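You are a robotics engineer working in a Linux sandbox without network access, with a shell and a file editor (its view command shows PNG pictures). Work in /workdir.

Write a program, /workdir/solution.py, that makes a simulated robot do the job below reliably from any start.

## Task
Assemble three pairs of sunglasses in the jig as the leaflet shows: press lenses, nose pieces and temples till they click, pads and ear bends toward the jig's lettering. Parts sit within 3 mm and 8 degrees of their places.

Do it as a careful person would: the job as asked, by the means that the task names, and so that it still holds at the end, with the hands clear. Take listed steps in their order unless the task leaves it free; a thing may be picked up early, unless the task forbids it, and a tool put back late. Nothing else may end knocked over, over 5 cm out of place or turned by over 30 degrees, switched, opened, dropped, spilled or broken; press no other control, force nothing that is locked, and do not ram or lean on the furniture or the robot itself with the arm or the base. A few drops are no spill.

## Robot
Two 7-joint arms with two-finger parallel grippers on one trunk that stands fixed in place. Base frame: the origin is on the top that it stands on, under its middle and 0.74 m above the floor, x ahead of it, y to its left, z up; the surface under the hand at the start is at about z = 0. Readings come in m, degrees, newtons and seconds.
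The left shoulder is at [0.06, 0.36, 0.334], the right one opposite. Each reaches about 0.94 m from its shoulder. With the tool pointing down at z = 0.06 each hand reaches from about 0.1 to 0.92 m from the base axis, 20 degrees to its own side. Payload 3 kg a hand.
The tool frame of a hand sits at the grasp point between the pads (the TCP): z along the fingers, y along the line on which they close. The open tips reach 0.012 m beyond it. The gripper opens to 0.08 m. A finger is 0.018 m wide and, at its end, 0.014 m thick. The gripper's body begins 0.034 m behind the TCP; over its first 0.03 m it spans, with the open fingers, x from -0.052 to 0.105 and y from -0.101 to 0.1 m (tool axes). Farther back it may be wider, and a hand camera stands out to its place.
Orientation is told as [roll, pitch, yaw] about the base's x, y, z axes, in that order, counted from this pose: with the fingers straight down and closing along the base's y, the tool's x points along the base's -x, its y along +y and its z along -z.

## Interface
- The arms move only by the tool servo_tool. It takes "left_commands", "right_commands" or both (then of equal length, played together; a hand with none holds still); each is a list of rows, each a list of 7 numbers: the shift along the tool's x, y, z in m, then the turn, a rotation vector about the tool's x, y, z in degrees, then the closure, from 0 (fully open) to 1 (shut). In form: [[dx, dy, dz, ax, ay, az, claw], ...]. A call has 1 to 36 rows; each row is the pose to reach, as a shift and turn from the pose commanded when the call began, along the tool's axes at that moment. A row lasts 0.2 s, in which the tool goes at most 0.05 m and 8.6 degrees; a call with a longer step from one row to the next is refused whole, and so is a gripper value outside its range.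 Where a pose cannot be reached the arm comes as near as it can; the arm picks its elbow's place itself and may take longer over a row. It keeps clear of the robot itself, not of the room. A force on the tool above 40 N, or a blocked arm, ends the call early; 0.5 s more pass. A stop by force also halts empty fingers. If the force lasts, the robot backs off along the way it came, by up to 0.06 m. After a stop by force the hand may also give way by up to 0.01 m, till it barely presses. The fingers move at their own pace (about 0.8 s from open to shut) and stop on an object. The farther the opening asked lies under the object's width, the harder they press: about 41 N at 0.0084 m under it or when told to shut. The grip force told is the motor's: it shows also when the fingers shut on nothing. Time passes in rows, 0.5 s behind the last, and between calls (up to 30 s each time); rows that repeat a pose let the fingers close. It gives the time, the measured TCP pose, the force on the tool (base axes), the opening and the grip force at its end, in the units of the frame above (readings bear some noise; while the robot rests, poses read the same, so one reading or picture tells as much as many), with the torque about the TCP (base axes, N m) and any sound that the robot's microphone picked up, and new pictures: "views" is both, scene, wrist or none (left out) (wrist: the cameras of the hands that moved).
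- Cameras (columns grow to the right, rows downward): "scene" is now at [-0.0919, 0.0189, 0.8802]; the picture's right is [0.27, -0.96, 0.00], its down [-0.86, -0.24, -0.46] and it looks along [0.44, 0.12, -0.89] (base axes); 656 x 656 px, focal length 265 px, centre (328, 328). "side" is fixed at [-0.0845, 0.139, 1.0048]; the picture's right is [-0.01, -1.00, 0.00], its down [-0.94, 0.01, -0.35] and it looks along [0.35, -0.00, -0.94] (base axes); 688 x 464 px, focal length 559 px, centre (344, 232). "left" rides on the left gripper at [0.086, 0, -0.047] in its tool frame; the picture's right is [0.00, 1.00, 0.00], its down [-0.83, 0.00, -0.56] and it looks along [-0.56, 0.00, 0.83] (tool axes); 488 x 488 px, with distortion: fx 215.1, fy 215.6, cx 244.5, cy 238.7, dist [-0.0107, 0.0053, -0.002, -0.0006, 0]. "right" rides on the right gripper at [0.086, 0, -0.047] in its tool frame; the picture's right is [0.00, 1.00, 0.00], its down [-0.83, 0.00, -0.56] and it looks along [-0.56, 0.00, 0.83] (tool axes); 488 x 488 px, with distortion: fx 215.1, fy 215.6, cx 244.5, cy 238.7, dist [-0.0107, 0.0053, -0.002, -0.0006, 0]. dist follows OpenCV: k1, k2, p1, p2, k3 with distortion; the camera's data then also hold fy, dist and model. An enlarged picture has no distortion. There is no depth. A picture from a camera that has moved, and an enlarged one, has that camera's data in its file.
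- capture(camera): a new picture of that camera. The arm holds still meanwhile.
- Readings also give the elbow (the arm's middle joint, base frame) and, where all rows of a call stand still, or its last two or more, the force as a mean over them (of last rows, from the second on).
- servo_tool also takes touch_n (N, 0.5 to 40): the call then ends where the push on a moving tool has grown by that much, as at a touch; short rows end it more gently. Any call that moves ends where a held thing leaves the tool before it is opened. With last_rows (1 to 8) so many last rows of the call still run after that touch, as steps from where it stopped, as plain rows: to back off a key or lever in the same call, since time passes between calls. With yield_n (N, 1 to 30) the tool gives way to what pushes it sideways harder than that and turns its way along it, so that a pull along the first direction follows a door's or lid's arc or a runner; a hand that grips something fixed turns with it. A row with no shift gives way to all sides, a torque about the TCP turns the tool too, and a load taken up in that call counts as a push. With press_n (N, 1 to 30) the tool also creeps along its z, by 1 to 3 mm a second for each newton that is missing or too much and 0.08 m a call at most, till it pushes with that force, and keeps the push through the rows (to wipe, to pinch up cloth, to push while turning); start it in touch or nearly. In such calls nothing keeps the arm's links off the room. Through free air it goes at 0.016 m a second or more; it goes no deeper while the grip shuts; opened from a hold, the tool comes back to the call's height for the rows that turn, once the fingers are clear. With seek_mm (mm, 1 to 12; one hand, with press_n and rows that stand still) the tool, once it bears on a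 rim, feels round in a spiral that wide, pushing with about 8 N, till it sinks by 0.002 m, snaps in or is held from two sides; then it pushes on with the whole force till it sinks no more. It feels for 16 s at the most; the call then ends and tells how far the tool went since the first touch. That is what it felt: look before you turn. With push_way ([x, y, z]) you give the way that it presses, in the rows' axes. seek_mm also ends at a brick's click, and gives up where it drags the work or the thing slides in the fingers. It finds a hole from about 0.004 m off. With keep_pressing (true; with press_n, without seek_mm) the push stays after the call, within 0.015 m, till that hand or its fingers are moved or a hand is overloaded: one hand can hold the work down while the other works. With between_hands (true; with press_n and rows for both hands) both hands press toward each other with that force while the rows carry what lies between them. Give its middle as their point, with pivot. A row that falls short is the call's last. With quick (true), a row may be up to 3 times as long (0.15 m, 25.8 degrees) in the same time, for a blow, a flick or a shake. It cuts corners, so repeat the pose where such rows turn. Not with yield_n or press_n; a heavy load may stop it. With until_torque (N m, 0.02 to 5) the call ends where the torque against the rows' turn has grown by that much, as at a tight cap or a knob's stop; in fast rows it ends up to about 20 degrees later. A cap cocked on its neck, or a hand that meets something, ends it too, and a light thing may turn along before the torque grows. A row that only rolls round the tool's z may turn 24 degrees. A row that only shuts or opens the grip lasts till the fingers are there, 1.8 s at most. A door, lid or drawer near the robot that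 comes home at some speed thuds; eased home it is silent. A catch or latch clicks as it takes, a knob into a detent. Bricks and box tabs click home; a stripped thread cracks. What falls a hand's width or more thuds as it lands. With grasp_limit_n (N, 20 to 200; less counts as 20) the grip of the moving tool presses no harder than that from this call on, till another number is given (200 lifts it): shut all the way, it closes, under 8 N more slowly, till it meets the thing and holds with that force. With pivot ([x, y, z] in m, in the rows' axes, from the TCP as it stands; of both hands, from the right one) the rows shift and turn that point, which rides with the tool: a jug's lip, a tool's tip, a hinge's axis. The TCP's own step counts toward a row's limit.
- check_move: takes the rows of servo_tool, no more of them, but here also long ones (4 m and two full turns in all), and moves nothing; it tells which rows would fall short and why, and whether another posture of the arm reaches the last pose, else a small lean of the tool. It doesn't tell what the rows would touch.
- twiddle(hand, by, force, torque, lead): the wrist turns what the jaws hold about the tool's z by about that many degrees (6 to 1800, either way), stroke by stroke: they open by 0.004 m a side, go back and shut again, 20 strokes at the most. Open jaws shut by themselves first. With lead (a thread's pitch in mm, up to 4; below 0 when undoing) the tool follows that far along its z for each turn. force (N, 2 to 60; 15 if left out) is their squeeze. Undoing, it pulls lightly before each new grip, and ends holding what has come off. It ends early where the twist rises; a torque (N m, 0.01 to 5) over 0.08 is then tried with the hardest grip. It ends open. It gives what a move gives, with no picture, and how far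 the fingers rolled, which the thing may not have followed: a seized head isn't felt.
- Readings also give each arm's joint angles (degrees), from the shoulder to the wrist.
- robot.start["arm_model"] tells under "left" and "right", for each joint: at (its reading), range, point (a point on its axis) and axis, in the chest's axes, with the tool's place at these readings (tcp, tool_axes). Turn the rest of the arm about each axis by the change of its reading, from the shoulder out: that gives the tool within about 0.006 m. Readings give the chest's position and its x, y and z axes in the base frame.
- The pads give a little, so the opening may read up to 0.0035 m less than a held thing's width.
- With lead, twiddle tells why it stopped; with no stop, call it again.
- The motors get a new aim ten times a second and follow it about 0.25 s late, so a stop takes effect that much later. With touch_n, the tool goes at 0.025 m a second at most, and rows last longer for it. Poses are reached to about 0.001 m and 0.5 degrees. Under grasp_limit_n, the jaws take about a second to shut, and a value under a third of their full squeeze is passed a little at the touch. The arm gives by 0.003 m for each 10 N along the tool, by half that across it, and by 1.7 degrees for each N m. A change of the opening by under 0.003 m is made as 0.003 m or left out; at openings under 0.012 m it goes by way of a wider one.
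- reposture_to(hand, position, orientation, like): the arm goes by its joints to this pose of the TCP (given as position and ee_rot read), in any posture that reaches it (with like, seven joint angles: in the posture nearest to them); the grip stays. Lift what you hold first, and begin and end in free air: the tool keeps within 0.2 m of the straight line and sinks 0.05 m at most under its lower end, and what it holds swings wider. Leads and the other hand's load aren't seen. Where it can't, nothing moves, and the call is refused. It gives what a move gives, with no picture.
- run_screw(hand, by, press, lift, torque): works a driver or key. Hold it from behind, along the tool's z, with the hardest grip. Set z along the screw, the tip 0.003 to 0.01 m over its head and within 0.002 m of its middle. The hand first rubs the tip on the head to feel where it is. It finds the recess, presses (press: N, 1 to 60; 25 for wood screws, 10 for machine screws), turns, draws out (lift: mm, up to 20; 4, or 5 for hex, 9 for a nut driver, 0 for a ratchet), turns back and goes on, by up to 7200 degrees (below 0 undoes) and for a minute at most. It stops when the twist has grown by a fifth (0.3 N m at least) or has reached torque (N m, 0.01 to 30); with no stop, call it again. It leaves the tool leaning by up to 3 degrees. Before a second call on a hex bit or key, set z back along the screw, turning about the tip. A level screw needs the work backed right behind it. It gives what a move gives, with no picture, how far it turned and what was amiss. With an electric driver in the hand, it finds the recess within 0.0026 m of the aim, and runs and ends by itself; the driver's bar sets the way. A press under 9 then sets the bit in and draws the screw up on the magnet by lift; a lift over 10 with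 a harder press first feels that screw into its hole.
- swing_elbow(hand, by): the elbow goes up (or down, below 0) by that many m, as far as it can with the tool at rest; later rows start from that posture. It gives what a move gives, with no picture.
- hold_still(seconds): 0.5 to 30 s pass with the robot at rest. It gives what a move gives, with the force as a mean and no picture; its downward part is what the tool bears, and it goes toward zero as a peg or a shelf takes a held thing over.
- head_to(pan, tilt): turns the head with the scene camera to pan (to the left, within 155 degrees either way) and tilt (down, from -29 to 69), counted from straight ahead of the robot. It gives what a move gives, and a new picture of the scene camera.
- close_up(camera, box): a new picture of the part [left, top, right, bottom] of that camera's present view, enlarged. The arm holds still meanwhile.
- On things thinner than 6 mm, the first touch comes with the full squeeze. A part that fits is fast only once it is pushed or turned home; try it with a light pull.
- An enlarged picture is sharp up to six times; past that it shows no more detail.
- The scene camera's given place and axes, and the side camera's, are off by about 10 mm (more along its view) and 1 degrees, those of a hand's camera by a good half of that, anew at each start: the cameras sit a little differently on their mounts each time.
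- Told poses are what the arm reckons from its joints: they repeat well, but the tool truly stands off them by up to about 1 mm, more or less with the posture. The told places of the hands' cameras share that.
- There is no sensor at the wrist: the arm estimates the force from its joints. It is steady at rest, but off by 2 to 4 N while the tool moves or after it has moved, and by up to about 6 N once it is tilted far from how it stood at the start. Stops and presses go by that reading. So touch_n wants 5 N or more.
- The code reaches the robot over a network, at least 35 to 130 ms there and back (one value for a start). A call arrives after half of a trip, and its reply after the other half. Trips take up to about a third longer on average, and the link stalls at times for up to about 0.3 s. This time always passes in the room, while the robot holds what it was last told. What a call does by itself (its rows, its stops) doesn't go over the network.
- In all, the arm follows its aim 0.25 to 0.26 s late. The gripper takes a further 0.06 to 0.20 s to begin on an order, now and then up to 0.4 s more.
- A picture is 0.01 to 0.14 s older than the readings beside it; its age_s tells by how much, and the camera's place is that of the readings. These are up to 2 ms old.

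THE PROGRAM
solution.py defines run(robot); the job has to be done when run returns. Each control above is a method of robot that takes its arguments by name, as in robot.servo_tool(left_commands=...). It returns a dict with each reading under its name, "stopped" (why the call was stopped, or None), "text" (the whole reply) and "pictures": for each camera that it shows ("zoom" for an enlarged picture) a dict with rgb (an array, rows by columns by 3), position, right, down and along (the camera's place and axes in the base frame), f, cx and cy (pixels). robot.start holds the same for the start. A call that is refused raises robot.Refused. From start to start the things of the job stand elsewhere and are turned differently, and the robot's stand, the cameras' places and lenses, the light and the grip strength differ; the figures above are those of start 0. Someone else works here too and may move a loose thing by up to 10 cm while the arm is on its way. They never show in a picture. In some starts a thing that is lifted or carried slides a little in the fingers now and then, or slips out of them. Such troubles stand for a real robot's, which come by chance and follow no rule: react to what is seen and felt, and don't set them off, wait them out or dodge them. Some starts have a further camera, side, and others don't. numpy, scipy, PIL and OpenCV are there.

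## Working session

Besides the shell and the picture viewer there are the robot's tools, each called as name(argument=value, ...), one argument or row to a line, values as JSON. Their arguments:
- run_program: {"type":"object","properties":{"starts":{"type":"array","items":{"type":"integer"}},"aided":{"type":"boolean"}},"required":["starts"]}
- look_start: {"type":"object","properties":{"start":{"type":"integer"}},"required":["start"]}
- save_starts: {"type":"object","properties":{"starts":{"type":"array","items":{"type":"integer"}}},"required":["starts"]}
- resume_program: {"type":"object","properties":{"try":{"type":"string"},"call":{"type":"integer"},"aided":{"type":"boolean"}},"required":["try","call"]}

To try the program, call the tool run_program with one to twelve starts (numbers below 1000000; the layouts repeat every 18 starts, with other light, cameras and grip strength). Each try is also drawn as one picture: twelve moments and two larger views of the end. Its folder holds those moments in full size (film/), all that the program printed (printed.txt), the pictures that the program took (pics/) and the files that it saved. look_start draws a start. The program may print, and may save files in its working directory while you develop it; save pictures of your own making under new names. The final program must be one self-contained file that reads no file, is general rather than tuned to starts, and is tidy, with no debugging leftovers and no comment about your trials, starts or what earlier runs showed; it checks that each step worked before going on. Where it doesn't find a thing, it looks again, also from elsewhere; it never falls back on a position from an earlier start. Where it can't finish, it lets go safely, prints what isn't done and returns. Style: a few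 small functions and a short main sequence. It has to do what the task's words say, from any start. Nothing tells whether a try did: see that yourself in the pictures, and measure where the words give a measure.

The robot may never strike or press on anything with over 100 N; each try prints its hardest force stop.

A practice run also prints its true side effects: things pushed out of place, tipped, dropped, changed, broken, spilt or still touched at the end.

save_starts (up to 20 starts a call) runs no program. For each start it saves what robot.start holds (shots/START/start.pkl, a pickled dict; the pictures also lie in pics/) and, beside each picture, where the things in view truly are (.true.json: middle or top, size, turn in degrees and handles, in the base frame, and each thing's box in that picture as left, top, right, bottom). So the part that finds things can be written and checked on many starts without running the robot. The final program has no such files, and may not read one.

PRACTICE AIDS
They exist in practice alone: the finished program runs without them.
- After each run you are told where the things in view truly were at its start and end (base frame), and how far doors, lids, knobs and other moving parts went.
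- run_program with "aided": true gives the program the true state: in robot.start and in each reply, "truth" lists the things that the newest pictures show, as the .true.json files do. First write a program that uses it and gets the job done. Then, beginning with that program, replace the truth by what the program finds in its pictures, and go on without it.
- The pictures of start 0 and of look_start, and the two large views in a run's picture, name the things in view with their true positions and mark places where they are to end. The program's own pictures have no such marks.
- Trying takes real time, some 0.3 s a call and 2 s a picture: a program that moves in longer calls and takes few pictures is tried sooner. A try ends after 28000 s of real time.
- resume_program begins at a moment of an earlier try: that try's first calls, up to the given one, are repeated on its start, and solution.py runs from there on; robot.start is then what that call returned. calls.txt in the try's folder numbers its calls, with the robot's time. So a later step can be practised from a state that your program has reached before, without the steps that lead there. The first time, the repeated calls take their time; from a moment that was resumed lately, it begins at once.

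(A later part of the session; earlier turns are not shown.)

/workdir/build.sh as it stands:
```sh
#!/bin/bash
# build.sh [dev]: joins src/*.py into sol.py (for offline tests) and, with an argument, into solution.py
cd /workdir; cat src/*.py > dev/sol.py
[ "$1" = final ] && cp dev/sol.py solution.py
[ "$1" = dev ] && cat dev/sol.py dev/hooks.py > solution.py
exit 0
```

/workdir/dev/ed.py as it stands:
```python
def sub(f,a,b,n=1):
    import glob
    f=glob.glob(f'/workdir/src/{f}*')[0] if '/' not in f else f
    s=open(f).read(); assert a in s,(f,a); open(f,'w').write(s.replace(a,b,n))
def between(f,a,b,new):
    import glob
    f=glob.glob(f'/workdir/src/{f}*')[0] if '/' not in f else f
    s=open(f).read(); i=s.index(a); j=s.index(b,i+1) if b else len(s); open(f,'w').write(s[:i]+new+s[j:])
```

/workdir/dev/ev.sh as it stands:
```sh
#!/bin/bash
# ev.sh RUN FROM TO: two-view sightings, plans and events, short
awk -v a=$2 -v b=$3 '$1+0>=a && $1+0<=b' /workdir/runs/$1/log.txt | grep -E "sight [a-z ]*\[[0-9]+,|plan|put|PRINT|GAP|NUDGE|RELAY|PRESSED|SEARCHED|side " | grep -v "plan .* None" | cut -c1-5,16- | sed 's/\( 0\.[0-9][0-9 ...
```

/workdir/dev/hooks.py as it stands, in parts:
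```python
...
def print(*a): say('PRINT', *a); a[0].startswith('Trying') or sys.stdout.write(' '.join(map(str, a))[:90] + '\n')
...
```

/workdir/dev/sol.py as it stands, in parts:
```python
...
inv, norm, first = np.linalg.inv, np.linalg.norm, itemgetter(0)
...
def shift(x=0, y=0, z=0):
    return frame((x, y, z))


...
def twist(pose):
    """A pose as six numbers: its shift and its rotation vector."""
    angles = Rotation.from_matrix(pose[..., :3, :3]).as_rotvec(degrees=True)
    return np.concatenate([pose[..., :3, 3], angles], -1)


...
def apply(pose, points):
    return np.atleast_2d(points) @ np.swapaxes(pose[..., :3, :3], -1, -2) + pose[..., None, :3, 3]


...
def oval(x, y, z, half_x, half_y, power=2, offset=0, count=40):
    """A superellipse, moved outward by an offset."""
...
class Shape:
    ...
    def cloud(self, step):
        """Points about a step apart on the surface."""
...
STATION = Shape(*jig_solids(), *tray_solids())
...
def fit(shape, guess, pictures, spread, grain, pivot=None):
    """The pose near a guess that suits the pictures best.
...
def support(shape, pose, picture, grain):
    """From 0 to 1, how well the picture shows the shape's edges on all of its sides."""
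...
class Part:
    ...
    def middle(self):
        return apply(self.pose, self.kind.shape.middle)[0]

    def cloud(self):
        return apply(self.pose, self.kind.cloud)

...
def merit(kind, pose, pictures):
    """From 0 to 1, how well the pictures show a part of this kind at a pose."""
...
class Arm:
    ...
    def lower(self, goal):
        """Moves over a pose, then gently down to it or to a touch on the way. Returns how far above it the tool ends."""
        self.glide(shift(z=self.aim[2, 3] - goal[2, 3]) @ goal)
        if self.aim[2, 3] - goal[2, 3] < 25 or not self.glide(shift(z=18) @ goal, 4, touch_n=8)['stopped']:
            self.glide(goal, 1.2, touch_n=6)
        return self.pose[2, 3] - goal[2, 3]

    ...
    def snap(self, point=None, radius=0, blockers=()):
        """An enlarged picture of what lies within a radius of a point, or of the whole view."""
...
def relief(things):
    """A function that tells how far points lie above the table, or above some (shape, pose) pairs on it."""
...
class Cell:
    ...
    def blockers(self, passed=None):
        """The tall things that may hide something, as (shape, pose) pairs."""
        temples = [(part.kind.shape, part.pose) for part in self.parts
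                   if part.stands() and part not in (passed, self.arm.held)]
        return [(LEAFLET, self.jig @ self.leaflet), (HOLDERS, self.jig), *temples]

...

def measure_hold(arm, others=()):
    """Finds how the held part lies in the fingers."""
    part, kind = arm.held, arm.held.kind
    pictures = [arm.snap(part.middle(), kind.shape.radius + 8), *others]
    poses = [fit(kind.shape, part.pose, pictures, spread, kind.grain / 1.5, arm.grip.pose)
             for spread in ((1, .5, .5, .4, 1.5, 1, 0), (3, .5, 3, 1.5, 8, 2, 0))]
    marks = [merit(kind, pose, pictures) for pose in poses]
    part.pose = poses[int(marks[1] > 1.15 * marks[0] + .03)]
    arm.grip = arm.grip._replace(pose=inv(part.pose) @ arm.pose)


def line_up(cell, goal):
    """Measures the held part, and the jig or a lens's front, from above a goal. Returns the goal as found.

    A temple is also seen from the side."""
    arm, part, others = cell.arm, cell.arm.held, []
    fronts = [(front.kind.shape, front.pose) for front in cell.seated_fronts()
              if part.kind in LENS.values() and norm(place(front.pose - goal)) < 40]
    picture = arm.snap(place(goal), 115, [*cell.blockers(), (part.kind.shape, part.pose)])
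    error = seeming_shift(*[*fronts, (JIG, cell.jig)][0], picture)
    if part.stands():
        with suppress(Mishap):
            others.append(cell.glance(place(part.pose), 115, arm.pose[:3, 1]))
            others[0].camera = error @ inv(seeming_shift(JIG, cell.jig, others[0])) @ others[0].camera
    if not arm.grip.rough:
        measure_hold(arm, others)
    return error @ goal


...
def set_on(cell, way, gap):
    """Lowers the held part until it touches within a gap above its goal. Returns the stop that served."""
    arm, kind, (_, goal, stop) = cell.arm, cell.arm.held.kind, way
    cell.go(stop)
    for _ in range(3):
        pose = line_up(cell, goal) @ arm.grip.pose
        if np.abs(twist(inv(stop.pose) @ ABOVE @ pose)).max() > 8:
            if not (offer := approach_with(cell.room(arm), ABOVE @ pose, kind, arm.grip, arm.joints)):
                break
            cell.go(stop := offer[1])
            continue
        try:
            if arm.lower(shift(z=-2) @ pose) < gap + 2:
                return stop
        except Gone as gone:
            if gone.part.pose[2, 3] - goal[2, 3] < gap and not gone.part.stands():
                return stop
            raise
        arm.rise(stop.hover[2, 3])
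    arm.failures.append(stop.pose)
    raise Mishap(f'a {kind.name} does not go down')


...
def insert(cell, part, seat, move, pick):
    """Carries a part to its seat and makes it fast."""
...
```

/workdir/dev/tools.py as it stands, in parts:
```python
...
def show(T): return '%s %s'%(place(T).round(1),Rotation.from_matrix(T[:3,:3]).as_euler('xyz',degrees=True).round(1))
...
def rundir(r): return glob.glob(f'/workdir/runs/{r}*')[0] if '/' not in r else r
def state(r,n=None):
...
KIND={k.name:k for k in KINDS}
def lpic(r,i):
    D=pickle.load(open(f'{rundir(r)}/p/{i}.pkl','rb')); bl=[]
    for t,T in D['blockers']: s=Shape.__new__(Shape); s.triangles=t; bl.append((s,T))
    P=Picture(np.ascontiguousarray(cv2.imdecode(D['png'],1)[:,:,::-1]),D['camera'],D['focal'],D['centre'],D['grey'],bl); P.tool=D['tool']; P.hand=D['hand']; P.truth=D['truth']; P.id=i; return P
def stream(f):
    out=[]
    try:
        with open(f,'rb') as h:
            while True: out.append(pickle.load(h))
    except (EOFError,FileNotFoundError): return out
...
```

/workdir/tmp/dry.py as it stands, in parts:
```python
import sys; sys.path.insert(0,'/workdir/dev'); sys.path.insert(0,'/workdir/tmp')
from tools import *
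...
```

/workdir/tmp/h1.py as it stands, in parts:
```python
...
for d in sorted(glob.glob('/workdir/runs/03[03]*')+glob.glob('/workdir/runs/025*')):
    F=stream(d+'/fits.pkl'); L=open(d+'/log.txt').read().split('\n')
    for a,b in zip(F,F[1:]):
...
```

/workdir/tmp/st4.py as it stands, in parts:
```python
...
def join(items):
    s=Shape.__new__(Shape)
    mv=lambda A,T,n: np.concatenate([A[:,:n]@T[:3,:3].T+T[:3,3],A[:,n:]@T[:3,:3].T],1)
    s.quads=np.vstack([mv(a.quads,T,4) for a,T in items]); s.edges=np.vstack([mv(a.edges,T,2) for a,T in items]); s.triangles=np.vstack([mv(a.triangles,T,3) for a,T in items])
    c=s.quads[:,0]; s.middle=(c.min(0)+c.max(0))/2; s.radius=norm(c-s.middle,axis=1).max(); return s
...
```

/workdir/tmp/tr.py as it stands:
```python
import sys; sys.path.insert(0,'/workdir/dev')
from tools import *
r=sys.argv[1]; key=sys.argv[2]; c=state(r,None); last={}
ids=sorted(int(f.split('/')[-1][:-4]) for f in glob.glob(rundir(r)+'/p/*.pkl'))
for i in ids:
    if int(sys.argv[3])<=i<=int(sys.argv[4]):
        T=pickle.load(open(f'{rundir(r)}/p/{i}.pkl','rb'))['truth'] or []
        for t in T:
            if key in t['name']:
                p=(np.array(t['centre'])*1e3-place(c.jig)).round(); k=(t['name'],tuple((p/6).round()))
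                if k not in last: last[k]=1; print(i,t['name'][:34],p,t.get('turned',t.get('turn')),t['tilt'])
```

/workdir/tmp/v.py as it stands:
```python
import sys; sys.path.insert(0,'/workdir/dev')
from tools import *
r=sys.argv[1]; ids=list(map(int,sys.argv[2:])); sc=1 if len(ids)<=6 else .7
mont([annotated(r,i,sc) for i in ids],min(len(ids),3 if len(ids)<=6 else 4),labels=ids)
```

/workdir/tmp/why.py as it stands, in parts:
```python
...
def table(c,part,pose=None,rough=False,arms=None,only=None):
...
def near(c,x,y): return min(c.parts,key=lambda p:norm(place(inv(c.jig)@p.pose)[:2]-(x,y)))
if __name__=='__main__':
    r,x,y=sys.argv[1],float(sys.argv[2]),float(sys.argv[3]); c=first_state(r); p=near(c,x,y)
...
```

```bash
cd /workdir && awk '$1+0>=861 && $1+0<=953' runs/037_start59/log.txt | cut -c1-5,16-200 | sed 's/STOP.*/STOP/; s/  */ /g' | cut -c1-150
```

```text
 861 . servo l [374.5 263.9 159.7] [ 0 6 -89] F [-2 1 -2] w4.1 
 861 put [-67.2 -66.5 139.3][-0. 10. -0.] goal [-64. -66.5 25.4][ 0. 0. -0.]
 862 . repos l [380.8 62.6 177.9] [ -1 3 -44] F [-2 -1 -1] w4.1 q[ 39 -2 4 146 1 39 -2] 
 863 . repos l [ 246.5 -147.1 179.7] [ 0 10 0] F [-2 0 -2] w4.1 q[ 66 13 2 126 12 46 59] 
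 864 pic 182 l
 864 fit JIG [182] [0.2 0.8 0.3][ 0. -0. -0.1] d [ 0.2 0.8 0.3 0. -0. -0.1] sup 0.43
 865 . repos r [ 419.1 -291.9 496.6] [ 7 -4 71] F [0 0 0] w0.0 q[ 8 -32 -1 125 7 91 -64] 
 866 . repos r [ 363.8 -250.4 275.7] [ 0 -15 135] F [1 0 2] w0.0 q[ 14 -32 0 157 14 64 -129] 
 867 pic 183 r
 868 . repos r [ 419.3 -292.2 496.2] [ 7 -4 71] F [0 0 2] w0.0 q[ 8 -32 -1 125 7 91 -64] 
 869 . repos r [ 349.9 -359.8 699.6] [0 0 0] F [0 0 1] w0.0 q[ 0 -31 0 92 0 119 0] 
 869 fit JIG [183] [ 0.4 -0.3 0.4][ 0.1 0.1 -0.1] d [ 0.4 -0.3 0.4 0.1 0.1 -0.1] sup 0.55
 870 pic 184 l
 870 fit cream temple [184, 183] [-64. -65.4 73.7][0.8 0.1 0.7] d [0.9 1.5 0.8 0.9 0.2 1. ] sup 0.38
 870 fit cream temple [184, 183] [-64.1 -65.4 74.1][0.8 0.2 0.6] d [0.8 1.4 1.2 0.9 0.3 0.8] sup 0.34
 870 HOLD cream temple [ 1.2 0.2 1. 0.7 -0.2 1.1]
 871 . servo l [ 246.6 -146.6 179.6] [-1 10 -1] F [-2 -2 0] w4.1 
 872 . servo l {'touch_n': 8} [ 247. -146.3 147.7] [-1 10 -1] F [-2 -3 2] w4.1 
 873 . servo l {'touch_n': 6} [ 246.6 -146.3 138.6] [-1 10 -1] F [0 0 1] w4.1 STOP
 873 GAP cream temple 6.9
 874 . servo l [ 246.4 -146.2 179.5] [-1 10 -1] F [-2 -1 -1] w4.1 
 875 pic 185 l
 875 fit JIG [185] [0. 0.3 0.4][-0.1 0. -0.1] d [ 0. 0.3 0.4 -0.1 0. -0.1] sup 0.45
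 876 . repos r [ 419.8 -291.6 496.8] [ 7 -4 71] F [0 0 2] w0.0 q[ 8 -32 -1 125 7 91 -64] 
 877 . repos r [ 364.2 -249. 276.7] [ 0 -15 135] F [-1 -1 1] w0.0 q[ 14 -32 -1 157 14 63 -129] 
 878 pic 186 r
 879 . repos r [ 419.3 -291.8 497. ] [ 7 -5 71] F [0 0 2] w0.0 q[ 7 -32 0 125 7 91 -64] 
 880 . repos r [ 349.8 -360.1 699.7] [0 0 0] F [0 0 0] w0.0 q[ 0 -31 0 92 0 119 0] 
 880 fit JIG [186] [ 0.6 -0.5 0.2][ 0.1 0. -0.1] d [ 0.6 -0.5 0.2 0.1 0. -0.1] sup 0.54
 881 pic 187 l
 881 fit cream temple [187, 186] [-65.6 -65.6 73.8][ 0.2 0.3 -0.6] d [-1.3 0.2 0.3 0.1 0.1 -0.6] sup 0.37
 881 fit cream temple [187, 186] [-65.6 -65.6 73.7][ 0.2 0.3 -0.7] d [-1.3 0.2 0.3 0.1 0.1 -0.6] sup 0.37
 881 HOLD cream temple [-1.2 -0.1 0.1 0.2 -0.1 -0.5]
 882 . servo l [ 247.3 -146.1 179.2] [-1 10 -1] F [ 0 -3 0] w4.1 
 883 . servo l {'touch_n': 8} [ 247.1 -146.1 147.3] [-1 10 -1] F [-1 -2 0] w4.1 
 884 . servo l {'touch_n': 6} [ 247.6 -146.4 132.9] [-1 10 -1] F [-1 -1 3] w4.1 STOP
 884 GAP cream temple 1.3
 885 . servo l {'press_n': 6} [ 247.6 -146.7 132.6] [-1 10 -1] F [-1 0 5] w4.1 
 886 . servo l {'press_n': 10} [ 247.5 -146.9 132.5] [-1 9 -1] F [ 0 -2 11] w4.1 
 887 . servo l {'press_n': 14} [ 247.4 -147. 131.5] [-1 9 -1] F [-2 -1 13] w4.1 heard: snap 
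 888 . servo l [ 247.4 -147. 131.5] [-1 9 -1] F [-2 -2 8] w3.8 
 889 . servo l [ 247.3 -146.9 131.7] [-1 9 -1] F [-2 0 0] w3.8 
 890 . servo l [ 247.3 -146.9 131.6] [-1 9 -1] F [-2 -1 -1] w22.0 
 891 . servo l [ 247.4 -145.9 176. ] [-1 9 -1] F [ 0 0 -2] w22.0 
 892 . servo l [ 247.5 -146. 178.7] [-1 9 -1] F [-1 0 -1] w22.0 
 893 . servo l [ 247.5 -146. 178.6] [-1 9 -1] F [-1 0 -1] w0.0 
 893 DONE cream temple [-64. -66.5 25.4][ 0. 0. -0.]
 893 WORK cream temple cream (-64, 66.5, 25.4)
 893 plan cream temple left cost 0.5 open 22 pick [100.4 349.1 125.3][-0.1 3.2 89.5]
 894 . repos l [399. 55.9 177.6] [ 1 6 45] F [-2 -2 1] w0.0 q[ 51 0 -10 145 9 37 78] 
 895 . repos l [415.2 268.5 165.8] [ 0 3 90] F [-1 0 0] w0.0 q[ 13 -13 1 162 6 30 98] 
 896 . servo l [415.3 268.4 165.7] [ 0 3 90] F [-1 0 0] w22.0 
 897 pic 188 l
 897 fit cream temple [188] [100.5 336.7 13.3][ -0.1 -3. -90.6] d [-2. 0. 0.5 -0.1 0.2 -0.2] sup 0.80
 898 . servo l [415.5 270.2 165.8] [ 0 3 90] F [-1 -2 1] w22.0 
 899 . servo l {'touch_n': 8} [415.3 270.1 144.1] [ 0 3 90] F [-2 -2 0] w22.0 
 900 . servo l {'touch_n': 6} [415.4 270.5 125.7] [ 0 3 90] F [-1 1 1] w22.0 
 901 . servo l {'grasp_limit_n': 200} [415.5 270.5 125.8] [ 0 3 90] F [-1 1 1] w4.3 
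 902 . servo l [414.9 270.4 165.4] [ 0 3 90] F [-3 -1 0] w4.3 
 902 put [-72.3 66.5 145.6][ 0. -0. 180.] goal [-64. 66.5 25.4][ 0. 0. -0.]
 903 . repos l [388.5 162.9 172.6] [-2 1 0] F [-2 -1 0] w3.8 q[ 30 -11 0 159 4 32 27] 
 904 . repos l [330.2 65.5 179.4] [ 0 -1 -90] F [-2 1 0] w3.8 q[ 46 -10 1 156 2 33 -45] 
 905 . repos l [242.1 -14.1 185.8] [ 0 0 -180] F [-2 -1 0] w3.8 q[ 61 -8 3 152 1 35 -116] 
 906 pic 189 l
 906 fit JIG [189] [0. 1.1 0.2][-0.1 0.1 -0.2] d [ 0. 1.1 0.2 -0. 0.1 -0.2] sup 0.63
 907 . repos r [ 437.2 -214.2 497.1] [ 7 -6 72] F [-1 -2 1] w0.0 q[ 18 -26 -1 121 8 87 -56] 
 908 . repos r [ 364.5 -116.1 275.8] [ 0 -15 135] F [-1 0 1] w0.0 q[ 34 -21 0 150 18 56 -112] 
 909 pic 190 r
 910 . repos r [ 438. -215. 497.7] [ 7 -6 72] F [0 0 0] w0.0 q[ 17 -26 0 121 9 88 -56] 
 911 . repos r [ 349.5 -359.8 700.3] [0 0 0] F [-1 0 0] w0.0 q[ -1 -31 0 92 0 119 0] 
 911 fit JIG [190] [-0.3 -0.5 0.1][-0. 0. -0.1] d [-0.3 -0.5 0.1 -0. 0. -0.1] sup 0.57
 912 pic 191 l
 912 fit cream temple [191, 190] [-80.4 67.4 72.9][-0. 7. 0.1] d [-16. 0.9 0.2 -0.1 7. -0.3] sup 0.43
 912 fit cream temple [191, 190] [-88.4 67.2 63.8][-0.4 12.8 -1.3] d [-23.9 0.8 -8.9 -0.3 12.8 -1.6] sup 0.27
 912 HOLD cream temple [ 2.1 1.1 0.1 0.1 7. -0.3]
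 913 . servo l [245.5 -13.4 185.5] [ 0 7 -180] F [-2 -1 -1] w3.8 
 914 . servo l {'touch_n': 8} [245.3 -13.8 163.2] [ 0 7 -180] F [-4 -4 0] w3.8 STOP
 914 GAP cream temple 24.6
 915 . servo l [244.7 -13.1 184.9] [ 0 7 -180] F [-1 -1 -1] w3.8 
 916 pic 192 l
 916 fit JIG [192] [-0.1 1.1 0. ][-0. 0. -0.2] d [-0.1 1.1 0. -0. 0. -0.2] sup 0.62
 917 . repos r [ 437.7 -213.9 497.6] [ 7 -6 72] F [ 0 -2 1] w0.0 q[ 18 -26 -1 121 8 87 -56] 
 918 . repos r [ 364.4 -114.7 274.3] [ 0 -15 135] F [ 0 -1 2] w0.0 q[ 35 -21 -1 150 17 56 -111] 
 919 pic 193 r
 920 . repos r [ 438.7 -215.6 497.3] [ 7 -6 72] F [ 0 -1 0] w0.0 q[ 18 -26 -1 121 8 87 -56] 
 921 . repos r [ 349.9 -360. 700.1] [0 0 0] F [0 0 2] w0.0 q[ -2 -31 1 92 1 120 -1] 
 921 fit JIG [193] [-0.2 0.2 -0. ][ 0. 0.1 -0.2] d [-0.2 0.2 -0. 0. 0.1 -0.2] sup 0.57
 922 pic 194 l
 922 fit cream temple [194, 193] [-69.9 68.8 71.8][ 0.1 3.9 -1.7] d [-5.8 0.3 -0.1 0.2 3.8 -1.3] sup 0.34
 922 fit cream temple [194, 193] [-71.7 68.8 66.5][ 0.1 6.2 -1.2] d [-7.5 0.4 -5.4 0.2 6.1 -0.9] sup 0.37
 922 HOLD cream temple [-1.7 0. -0.1 -0.1 3.8 -1.4]
 923 . repos l [243. -13.9 184.1] [ 0 11 -178] F [-2 -2 0] w3.8 q[ 64 -9 1 155 -19 31 -97] 
 924 pic 195 l
 924 fit JIG [195] [0.3 1.2 0. ][ 0. 0. -0.2] d [ 0.3 1.2 0. 0. 0. -0.2] sup 0.65
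 925 . repos r [ 438.9 -215.4 497.1] [ 7 -6 72] F [ 0 -1 2] w0.0 q[ 16 -26 0 121 9 88 -56] 
 926 . repos r [ 365. -115.4 274.1] [ 0 -15 135] F [ 1 -1 2] w0.0 q[ 34 -21 -1 150 18 55 -112] 
 927 pic 196 r
 928 . repos r [ 438.2 -214.6 497.4] [ 6 -6 72] F [-1 0 1] w0.0 q[ 17 -26 0 121 9 87 -56] 
 929 . repos r [ 349.8 -360.3 700.1] [0 0 0] F [0 0 1] w0.0 q[ 0 -31 0 92 0 119 0] 
 929 fit JIG [196] [ 0.1 -0.3 0.1][ 0.1 0. -0.2] d [ 0.1 -0.3 0.1 0.1 0. -0.2] sup 0.55
 930 pic 197 l
 930 fit cream temple [197, 196] [-64. 67.8 70.9][-0.2 1.3 0.1] d [-0. 0. -0.3 -0.2 1.2 0.3] sup 0.30
 930 fit cream temple [197, 196] [-64.7 67.9 60.8][-0. 2.3 1. ] d [ -0.7 0.1 -10.5 -0.1 2.2 1.2] sup 0.26
 930 HOLD cream temple [-2.4 0.4 -0.6 0.1 1.2 0.3]
 931 . servo l [240.6 -14.8 183.5] [ 0 12 -179] F [-2 0 0] w3.8 
 932 . servo l {'touch_n': 8} [240.9 -15. 161.2] [ 0 12 -179] F [-4 1 2] w3.8 heard: snap STOP
 932 GAP cream temple 22.8
 933 . servo l [240.9 -15.2 183.2] [ 0 12 -179] F [-2 -2 -1] w3.8 
 933 PRINT Trying again: a cream temple does not go down.
 934 . servo l [240.7 -14.3 202.7] [ 0 12 -179] F [-4 -1 0] w3.8 
 934 put [166. 411.2 77.9][ -1.8 -47.9 -43. ] goal [230.5 344.5 5.4][ 0. 60. 135.]
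 935 . repos l [337.7 71.6 164.5] [ 0 -14 -138] F [-2 -3 2] w3.8 q[ 43 -6 0 154 24 35 -115] 
 936 . repos l [422.9 176.5 140.2] [ 0 -34 -94] F [-4 -3 2] w4.3 q[ 34 -1 -14 154 68 35 -133] 
 937 . repos l [460.1 253. 128.6] [ -1 -42 -67] F [-3 -1 2] w0.0 q[ 28 2 -20 154 91 36 -143] stopped (left hand): the held thing left the tool; the co
 938 . servo l [459.6 252.1 148.3] [ -1 -42 -68] F [-3 -2 1] w0.0 
 939 . repos l [430.4 216. 224.2] [ 20 -25 -135] F [-2 -1 1] w0.0 q[ 23 -16 -11 156 43 45 -151] 
 940 . repos l [410.4 262.6 284.4] [ 0 0 180] F [-2 -1 0] w0.0 q[ 15 -30 0 156 0 54 -165] 
 941 pic 198 l
 942 . repos l [416.2 160.2 252.2] [ 0 -15 135] F [-1 1 0] w0.0 q[ 27 -10 4 140 -4 64 -192] 
 943 pic 199 l
 943 fit cream temple [198, 199] [-100.6 335.6 12.5][ 1.7 -4.1 -90.4] d [-0.6 -0.6 0. 1.7 -1.1 -0.4] sup 0.69
 943 fit cream temple [198, 199] [-60.1 336.1 12.5][ 0.7 -3.2 -90.1] d [-1.1 -0.1 0.1 0.7 -0.2 -0.1] sup 0.53
 943 fit cream temple [198, 199] [-19.7 335.9 12.3][ 0.2 -3.6 -90.1] d [-0.9 0.3 -0.2 0.2 -0.6 -0.1] sup 0.55
 943 fit cream temple [198, 199] [ 19.9 335.8 12.3][ -0.2 -3.4 -89.9] d [-0.8 -0.1 -0.2 -0.2 -0.4 0.1] sup 0.44
 943 fit cream temple [198, 199] [ 60.2 334.9 12.5][ -0.3 -1.6 -90.4] d [ 0.1 0.2 -0. -0.4 1.4 -0.4] sup 0.05
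 943 fit cream temple [198, 199] [100.5 335. 12.4][ -0.5 -2.7 -89.8] d [-0. 0.5 -0.1 -0.5 0.3 0.2] sup 0.08
 943 RACK [('cre', 0.33), ('nos', 0.44), ('nos', 0.44), ('blu', 0.76), ('blu', 0.53), ('gre', 0.68), ('bro', 0.78), ('bro', 0.82), ('nos', 0.39), ('bl
 944 . repos l [445.7 274.1 316.7] [ 0 0 -180] F [-1 -1 -1] w0.0 q[ 12 -26 1 147 0 59 -168] 
 945 pic 200 l
 946 . repos l [445. 124.7 317.1] [ 0 0 -180] F [-2 -2 1] w0.0 q[ 31 -16 0 138 0 58 -149] 
 947 pic 201 l
 947 sight cream temple [201] 0.27 0.20 0.16 0.12 0.11 0.11 0.10 0.10 0.10 0.10 0.10 0.08 0.08 0.08 0.08 0.07 0.07 0.07 0.07 0.06 0.06 0.05 0.04 0.03 
 948 . repos l [411.5 143. 174.4] [ 0 0 -180] F [ 0 -2 0] w0.0 q[ 32 -7 0 153 0 33 -148] 
 949 pic 202 l
 950 . repos l [499.1 235.1 441.7] [ 0 0 -90] F [-2 -1 0] w0.0 q[ 16 -19 0 123 0 76 -74] 
 951 . repos l [349.6 360.5 699.8] [0 0 0] F [ 0 -1 -1] w0.0 q[ 0 -31 0 92 0 119 0] 
 952 . repos r [ 530.1 -104.7 466.1] [0 0 0] F [ 0 -1 1] w0.0 q[ 27 -5 2 105 0 80 28] 
 953 . repos r [381.5 138.8 157.2] [0 0 0] F [0 0 2] w0.0 q[ 56 21 1 118 -1 41 58] 
```

```bash
cd /workdir && python tmp/v.py 037_start59 190 191 196 197 183 184; python tmp/tr.py 037_start59 "cream click" 186 198 | head -20
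```

```text
186 cream click-in temple [100. 353.  78.] None 3
189 cream click-in temple [-91.  66. 118.] None 14
192 cream click-in temple [-80.  67. 116.] None 7
198 cream click-in temple [142. 228.  78.] None 0
```

View /workdir/tmp/a.png

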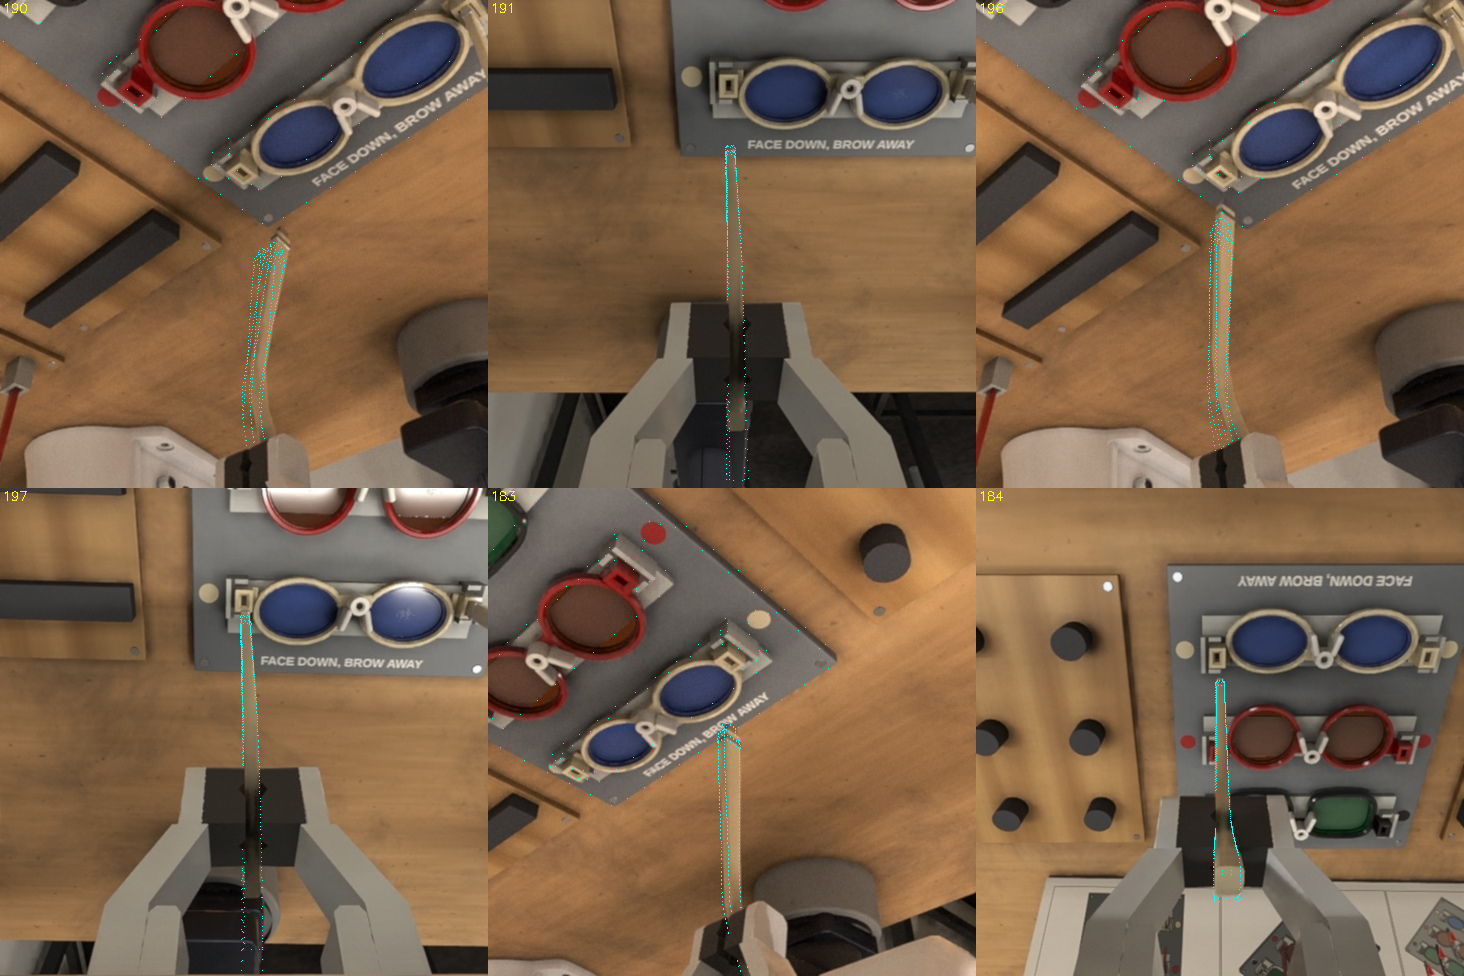

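```bash
cd /workdir && cat > tmp/t11.py <<'EOF'
import sys; sys.path.insert(0,'/workdir/tmp')
from why import *
def cases(r):
    F=stream(rundir(r)+'/fits.pkl'); seen=set()
    for name,ids,g,T,a in F:
        if 'temple' in name and len(ids)==2 and a[0]==(1, .5, .5, .4, 1.5, 1, 0) and tuple(ids) not in seen:
            seen.add(tuple(ids)); yield KIND[name],ids,g
def hold(kind,pose,pics,spread=(3,.5,3,1.5,8,2,0),step=8):
    tool=pics[0].tool; out=[]
    reach=apply(pose,kind.cloud)[:,2].max()-apply(tool,(0,0,12))[0,2]
    for drop,sp in [(0,(1,.5,.5,.4,1.5,1,0))]+[(d,spread) for d in np.arange(0,max(1,reach-5),step)]:
        g=shift(z=-drop)@pose
        T=fit(kind.shape,g,pics,sp,kind.grain/1.5,inv(g)@tool); out.append((merit(kind,T,pics),T,[support(kind.shape,T,p,.45) for p in pics]))
    return out
if __name__=='__main__':
    for r in sys.argv[1:]:
        for kind,ids,g in cases(r):
            pics=[lpic(r,i) for i in ids]; t=time.time(); o=hold(kind,g,pics)
            print(r,kind.name[:3],ids,' | '.join('%.2f %s'%(m,np.round(twist(inv(g)@T)[[0,2,4]]).astype(int)) for m,T,s in o).replace('[ ','[').replace('  ',' '),'%.1fs'%(time.time()-t),flush=True)
EOF
python tmp/t11.py 037_start59 037_start73 037_start65; grep -h "HOLD.*temple" runs/03[3-7]*/log.txt | sed 's/.*\[//; s/\]//' | python -c "
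import sys,numpy as np
A=np.array([list(map(float,l.split())) for l in sys.stdin]); print(len(A), (np.abs(A[:,4])>3).sum(), (np.abs(A[:,2])>2).sum()); print(A[(np.abs(A[:,4])>3)|(np.abs(A[:,2])>2)])"; grep -h "GAP.*temple" runs/03[3-7]*/log.txt | awk '{print $NF}' | sort -n | awk '{a[NR]=$1} END{print NR; for(i=1;i<=NR;i++) if(a[i]>3.9||a[i]<-1.5) printf "%s ",a[i]}'
```

```text
037_start59 cre [184, 183] 0.53 [0 0 1] | 0.52 [0 0 1] | 0.52 [0 0 1] | 0.30 [-1 -11  1] | 0.08 [-7 -26  3] | 0.16 [-7 -36  5] 1.1s
037_start59 cre [187, 186] 0.50 [-2 -1 0] | 0.52 [-2 -1 0] | 0.53 [-2 -1 0] | 0.52 [-2 -1 0] | 0.19 [-7 -29  5] | 0.11 [-4 -34  2] 1.1s
037_start59 cre [191, 190] 0.07 [-9 0 4] | 0.15 [-26 -8 13] | 0.33 [-28 -19 13] | 0.40 [-29 -21 13] | 0.41 [-29 -21 13] | 0.40 [-29 -23 14] 1.0s
037_start59 cre [194, 193] 0.14 [-7 0 4] | 0.16 [-9 -9 6] | 0.22 [-9 -14  6] | 0.42 [-10 -22  6] | 0.45 [-10 -22  7] | 0.42 [-11 -24  7] 1.0s
037_start59 cre [197, 196] 0.17 [-2 -1 2] | 0.19 [-3 -13  3] | 0.23 [-3 -15  3] | 0.44 [-3 -23  2] | 0.44 [-3 -25  3] | 0.41 [-3 -25  3] 1.0s
037_start59 red [245, 244] 0.51 [2 1 1] | 0.53 [2 1 1] | 0.52 [2 1 1] | 0.27 [ 2 -11  0] | 0.26 [ 2 -11  1] | 0.04 [-36 -27 17] 1.1s
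037_start59 red [249, 248] 0.44 [0 -1 0] | 0.44 [0 -1 0] | 0.32 [1 -7 0] | 0.33 [1 -7 0] | 0.26 [ 1 -19  0] | 0.06 [-32 -29 12] 1.1s
037_start59 bla [253, 252] 0.46 [2 0 0] | 0.47 [2 1 0] | 0.39 [2 -2 0] | 0.33 [ 2 -10  0] | 0.28 [ 1 -16  0] | 0.22 [ 1 -19  1] 1.0s
037_start59 bla [257, 256] 0.46 [2 0 0] | 0.48 [2 0 0] | 0.46 [2 0 0] | 0.43 [2 -6 0] | 0.26 [ 1 -19  0] | 0.09 [-24 -34 12] 1.1s
037_start73 cre [120, 119] 0.41 [1 1 0] | 0.43 [1 1 0] | 0.29 [1 -5 0] | 0.27 [ 0 -12  0] | 0.17 [-5 -23  3] | 0.09 [-6 -36  4] 1.1s
037_start73 cre [124, 123] 0.42 [2 0 -1] | 0.41 [2 0 -1] | 0.34 [2 -3 -1] | 0.31 [2 -8 -1] | 0.29 [ 1 -17 -1] | 0.04 [-11 -28  4] 1.0s
037_start73 red [128, 127] 0.44 [1 -1 -1] | 0.49 [1 2 -1] | 0.43 [1 -1 -1] | 0.39 [1 -9 -1] | 0.31 [ 1 -12 -1] | 0.18 [ 2 -24  0] 1.0s
037_start73 red [132, 131] 0.47 [1 -1 0] | 0.51 [1 2 -1] | 0.45 [1 -4 0] | 0.34 [1 -8 0] | 0.32 [ 1 -12  0] | 0.05 [-35 -28 15] 1.0s
037_start73 bla [136, 135] 0.29 [1 0 -1] | 0.44 [1 2 -1] | 0.37 [1 -1 -1] | 0.37 [1 -9 -1] | 0.28 [ 1 -11 -1] | 0.17 [ 2 -23 -1] 1.0s
037_start73 bla [140, 139] 0.47 [3 2 -1] | 0.47 [3 2 -1] | 0.40 [3 -1 -1] | 0.33 [ 3 -11  0] | 0.30 [ 3 -17  0] | 0.15 [ 5 -29 -1] 1.0s
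037_start65 cre [168, 167] 0.48 [3 0 -1] | 0.49 [3 0 -1] | 0.50 [3 0 -1] | 0.40 [3 -2 -1] | 0.12 [ 8 -23 -2] | 0.11 [ 8 -32 -3] 1.1s
037_start65 cre [172, 171] 0.49 [1 0 -1] | 0.50 [1 0 -1] | 0.48 [1 -3 0] | 0.12 [-9 -10  2] | 0.12 [-9 -18  2] | 0.10 [-10 -24  2] 1.0s
037_start65 red [176, 175] 0.50 [1 0 -1] | 0.51 [1 0 -1] | 0.51 [1 0 -1] | 0.36 [ 2 -12 -1] | 0.36 [ 2 -12 -1] | 0.23 [ 2 -17  0] 1.1s
037_start65 red [180, 179] 0.43 [2 0 0] | 0.42 [2 0 0] | 0.41 [2 0 0] | 0.31 [2 -9 0] | 0.34 [ 2 -11  0] | 0.06 [-36 -30 17] 1.1s
037_start65 bla [184, 183] 0.43 [1 0 0] | 0.45 [1 0 0] | 0.37 [1 -3 0] | 0.38 [ 1 -11  0] | 0.24 [ 1 -18  0] | 0.22 [ 2 -22  0] 1.1s
037_start65 bla [188, 187] 0.47 [2 0 0] | 0.43 [2 0 0] | 0.43 [2 0 0] | 0.35 [ 2 -11  0] | 0.37 [ 2 -14  0] | 0.24 [ 2 -21  0] 1.1s
131 4 6
[[  3.1   0.5   1.5  -0.5 -13.3   0.7]
 [ -0.8   0.8  -3.5   0.4  -1.7  -1.2]
 [  8.2   0.8  -9.2   2.5  -3.5   1.9]
 [ -0.9  -0.4   2.5   0.6   0.8   1.9]
 [  0.3  -0.6   2.1  -0.7  -0.4   1.3]
 [ -0.5   0.4  -8.   -0.1   0.2   0.1]
 [  4.6  -0.5  -2.3   0.6   2.6  -2.6]
 [  2.1   1.1   0.1   0.1   7.   -0.3]
 [ -1.7   0.   -0.1  -0.1   3.8  -1.4]]
120
-2.4 -1.9 -1.9 4.5 4.9 6.1 6.6 6.9 6.9 7.3 10.5 22.8 23.2 24.6 
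```

```bash
cd /workdir && python - <<'EOF'
import sys; sys.path.insert(0,'/workdir/dev')
from ed import *
between('80',"def measure_hold(arm, others=()):","def line_up",'''def measure_hold(arm, others=()):
    """Finds how the held part lies in the fingers. With pictures from the side, a long slide down is also looked for."""
    part, kind = arm.held, arm.held.kind
    pictures = [arm.snap(part.middle(), kind.shape.radius + 8), *others]
    guesses = [(part.pose, (1, .5, .5, .4, 1.5, 1, 0))]
    guesses += [(shift(z=-slide) @ part.pose, (3, .5, 3, 1.5, 8, 2, 0)) for slide in range(0, 41 if others else 1, 8)]
    poses = [fit(kind.shape, pose, pictures, spread, kind.grain / 1.5, inv(pose) @ arm.pose) for pose, spread in guesses]
    unmoved, *marks = [merit(kind, pose, pictures) for pose in poses]
    part.pose = poses[np.argmax([1.15 * unmoved + .03, *marks])]
    arm.grip = arm.grip._replace(pose=inv(part.pose) @ arm.pose)


''')
sub('80',"if arm.lower(shift(z=-2) @ pose) < gap + 2:","if arm.lower(shift(z=-2) @ pose) < gap + 2 or arm.snapped:")
EOF
N=$(grep "DROP green" runs/037_start40/log.txt | head -1 | awk '{print $1}'); dev/ev.sh 037_start40 $N 99999 | head -90
```

```text
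 565 PRINT DROP green lens
 567 a green lens slipped out of the fingers.
 577 sight green lens [138, 139, 138, 139] 0.43 [64 -36 14][9 -2 106]  tilt 169
 577 SEARCHED missing []
 582 sight green lens [140, 141, 140, 141] 0.53 [62 -35 16][10 -3 106]  tilt 169
 582 ASIDE NUDGE
 582 a green lens cannot be moved from where it lies.
 590 sight green lens [142, 143, 142, 143] 0.57 [63 -35 17][12 -1 106]  tilt 169
 590 ASIDE NUDGE
 590 a green lens cannot be moved from where it lies.
 595 sight green lens [144, 145] 0.50 [-75 -234 22][0 -0 -2 ]  tilt 0
 595 plan green lens left cost 0 open 50 pick [-75 -234 35][0 0 -92 ]
 603  goal [72 33 15][0 0 0]
 609 GAP green lens 2.2
 627 PRESSED green lens True
 632 sight blue lens [149, 150, 149, 150] 0.60 [-24 -119 4][9 10 136]  tilt 16
 632 ASIDE NUDGE
 662 sight blue lens [159, 160, 159, 160] 0.82 [-71 -33 15][0 -0 -0]  tilt 0
 670 sight blue lens [162, 163, 162, 163] 0.65 [42 -118 4][9 8 131]  tilt 16
 677 sight blue lens [164, 165, 164, 165] 0.64 [42 -118 5][10 11 133]  tilt 16
 743 SEARCHED missing ['blue lens']
 749 sight blue lens [188, 189, 188, 189] 0.57 [43 -118 4][9 11 132]  tilt 16
 749 ASIDE NUDGE
 762 sight cream front [190, 191] 0.35 [-70 -1 11 ][-0 -1 -0]  tilt 0
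 766 sight red front [192, 193] 0.43 [0 -0 11][-0 -0 -0 ]  tilt 0
 771 sight black front [194, 195] 0.36 [71 -0 13][0 -0 0 ]  tilt 0
 778 sight green lens [196, 197, 196, 197] 0.54 [64 -32 16][10 -2 103]  tilt 170
 778 ASIDE NUDGE
 778 a green lens cannot be moved from where it lies.
 784 sight green lens [198, 199, 198, 199] 0.47 [65 -32 16][10 -0 102]  tilt 170
 784 ASIDE NUDGE
 784 a green lens cannot be moved from where it lies.
 792 sight cream front [200, 201] 0.34 [-70 -1 10][-0 -1 -0]  tilt 0
 796 sight red front [202, 203] 0.43 [0 -0 12 ][-0 -0 -0 ]  tilt 0
 801 sight black front [204, 205] 0.36 [71 -0 12][-0 0 0]  tilt 0
 808 sight cream front [206, 207] 0.45 [-71 -0 13][0 -0 -0]  tilt 0
 812 sight cream front [208, 209] 0.41 [-70 -0 11][-0 -0 -0]  tilt 0
 816 sight blue lens [210, 211, 210, 211] 0.62 [3 -118 4][-10 -10 -41]  tilt 16
 816 plan blue lens right cost 5 open 51 rough pick [2 -114 16][0 24 99]
 827  goal [-165 20 1][0 0 -45]
 832 GAP blue lens -0.6
 841 sight blue lens [214, 215] 0.71 [-163 8 1 ][0 3 0]  tilt 0
 841 plan blue lens right cost 3 open 46 pick [-163 8 14][3 9 91]
 867 ASIDE side same
 867  goal [-72 33 15][0 0 0]
 874 GAP blue lens 4.7
 890 PRESSED blue lens True
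 916 sight green lens [235, 236, 235, 236] 0.51 [64 -32 16][10 -5 104]  tilt 170
 923 sight green lens [237, 238, 237, 238] 0.49 [64 -32 17][10 -0 104]  tilt 170
 928 sight green lens [239, 240, 239, 240] 0.40 [65 -32 16][9 -1 102]  tilt 170
 940 sight green lens [244, 245, 244, 245] 0.55 [73 32 15][0 -1 -0 ]  tilt 0
 947 sight green lens [246, 247, 246, 247] 0.47 [72 32 14 ][0 -0 178]  tilt 0
1014 SEARCHED missing ['green lens']
1021 sight green lens [268, 269, 268, 269] 0.50 [64 -32 16][10 -1 104]  tilt 170
1021 ASIDE NUDGE
1021 a green lens cannot be moved from where it lies.
1027 sight green lens [270, 271, 270, 271] 0.49 [65 -32 16][11 -0 102]  tilt 170
1027 ASIDE NUDGE
1027 a green lens cannot be moved from where it lies.
1035 sight green lens [272, 273, 272, 273] 0.38 [66 -33 14][6 -4 102]  tilt 170
1035 ASIDE NUDGE
1035 a green lens cannot be moved from where it lies.
1041 sight green lens [274, 275, 274, 275] 0.49 [64 -32 16][9 -3 103]  tilt 170
1041 ASIDE NUDGE
1041 a green lens cannot be moved from where it lies.
1049 sight green lens [276, 277, 276, 277] 0.52 [64 -32 16 ][8 -2 103]  tilt 170
1049 ASIDE NUDGE
1049 a green lens cannot be moved from where it lies.
1054 sight cream front [278, 279] 0.38 [-71 -0 12][-0 -0 -0]  tilt 0
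1058 sight red front [280, 281] 0.36 [0 0 10][1 0 -0]  tilt 0
1063 sight black front [282, 283] 0.30 [73 0 10][-0 -1 -0]  tilt 0
1090 sight green lens [293, 294, 293, 294] 0.53 [64 -32 16][9 -4 104]  tilt 170
1098 sight green lens [295, 296, 295, 296] 0.54 [64 -32 18][2 -2 102]  tilt 170
1103 sight green lens [297, 298, 297, 298] 0.41 [65 -32 17][10 -1 102]  tilt 170
1115 sight green lens [302, 303, 302, 303] 0.53 [72 33 14][-1 -2 -1]  tilt 0
1151 SEARCHED missing ['green lens']
1159 sight green lens [318, 319, 318, 319] 0.41 [66 -33 14][6 -3 102]  tilt 170
1159 ASIDE NUDGE
1159 a green lens cannot be moved from where it lies.
1165 sight green lens [320, 321, 320, 321] 0.47 [64 -32 16][8 -4 103]  tilt 170
1165 ASIDE NUDGE
1165 a green lens cannot be moved from where it lies.
1173 sight green lens [322, 323, 322, 323] 0.53 [64 -32 16][11 -2 103]  tilt 170
1173 ASIDE NUDGE
1173 a green lens cannot be moved from where it lies.
1179 sight green lens [324, 325, 324, 325] 0.48 [65 -32 16][12 -1 102]  tilt 170
1179 ASIDE NUDGE
1179 a green lens cannot be moved from where it lies.
1187 sight green lens [326, 327, 326, 327] 0.39 [66 -33 14][6 -4 102]  tilt 170
1187 ASIDE NUDGE
```

```bash
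cd /workdir && python tmp/v.py 037_start40 196 197 204; cat > tmp/t12.py <<'EOF'
import sys; sys.path.insert(0,'/workdir/tmp')
from why import *
c=state('037_start40',784); p=near(c,64,-32); print(p.kind.name,show(inv(c.jig)@p.pose))
others=[(o.kind.shape,o.pose) for o in c.parts if o is not p]
h=relief([(STATION,c.jig),*c.blockers(p),*others]); cl=p.cloud()
for way in oval(0,0,0,40,40,count=12):
    print(way[:2].round(), h(cl+np.linspace(0,way,25)[:,None]).min(1)[::2].round(1))
table(c,p,rough=True)
EOF
./build.sh; python tmp/t12.py
```

```text
green lens [ 64.9 -32.5  17.7] [ 10.8  -2.3 103.8]
[40.  0.] [-0.1 -5.4 -5.2 -4.9 -4.7 -4.4 -4.  -3.3 -2.8 -2.1 -1.3 -0.4  0.2]
[35. 20.] [-0.1 -5.4 -5.5 -5.  -5.2 -4.6 -4.2 -3.4 -3.3 -2.6 -2.1 -1.4 -1.3]
[20. 35.] [-0.1 -3.9 -5.4 -5.3 -5.2 -5.  -4.7 -4.5 -3.8 -3.1 -2.9 -2.4 -1.9]
[ 0. 40.] [-0.1 -4.1 -4.4 -4.6 -4.6 -4.8 -4.9 -4.9 -5.1 -4.9 -4.9 -4.9 -4.9]
[-20.  35.] [-0.1 -4.1 -4.6 -4.9 -5.  -5.1 -5.2 -5.  -5.1 -5.3 -5.4 -5.1 -5.1]
[-35.  20.] [-0.1 -0.1 -0.7 -3.7 -4.  -3.7 -4.4 -4.7 -4.8 -4.3 -4.7 -4.7 -5.1]
[-40.   0.] [-0.1 -0.1 -0.8 -1.7 -2.5 -3.  -3.4 -3.9 -4.5 -4.8 -5.  -5.3 -1.2]
[-35. -20.] [-0.1 -0.2 -0.7 -1.3 -2.  -2.4 -3.1 -3.4 -4.4 -4.9 -5.2 -4.7 -5.5]
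[-20. -35.] [ -0.1  -0.1  -0.3  -0.4  -3.8  -5.5  -6.1 -11.6 -11.9  -5.9  -6.2  -6.4  -5.5]
[ -0. -40.] [ -0.1  -0.1  -0.1  -3.1  -4.7  -9.8 -11.3 -11.  -11.6 -11.1 -11.6 -11.1 -11.4]
[ 20. -35.] [-0.1 -0.8 -5.4 -5.3 -5.1 -8.7 -9.6 -9.7 -9.9 -9.6 -9.6 -9.3 -8.6]
[ 35. -20.] [-0.1 -5.4 -5.2 -5.  -4.8 -4.6 -4.2 -6.1 -6.2 -6.  -5.9 -6.  -4.7]
left {'snug': 180}
   best snug ('snug-4.1', 9, 4.5)
right {'snug': 180}
   best snug ('snug-4.1', 9, 4.5)
```

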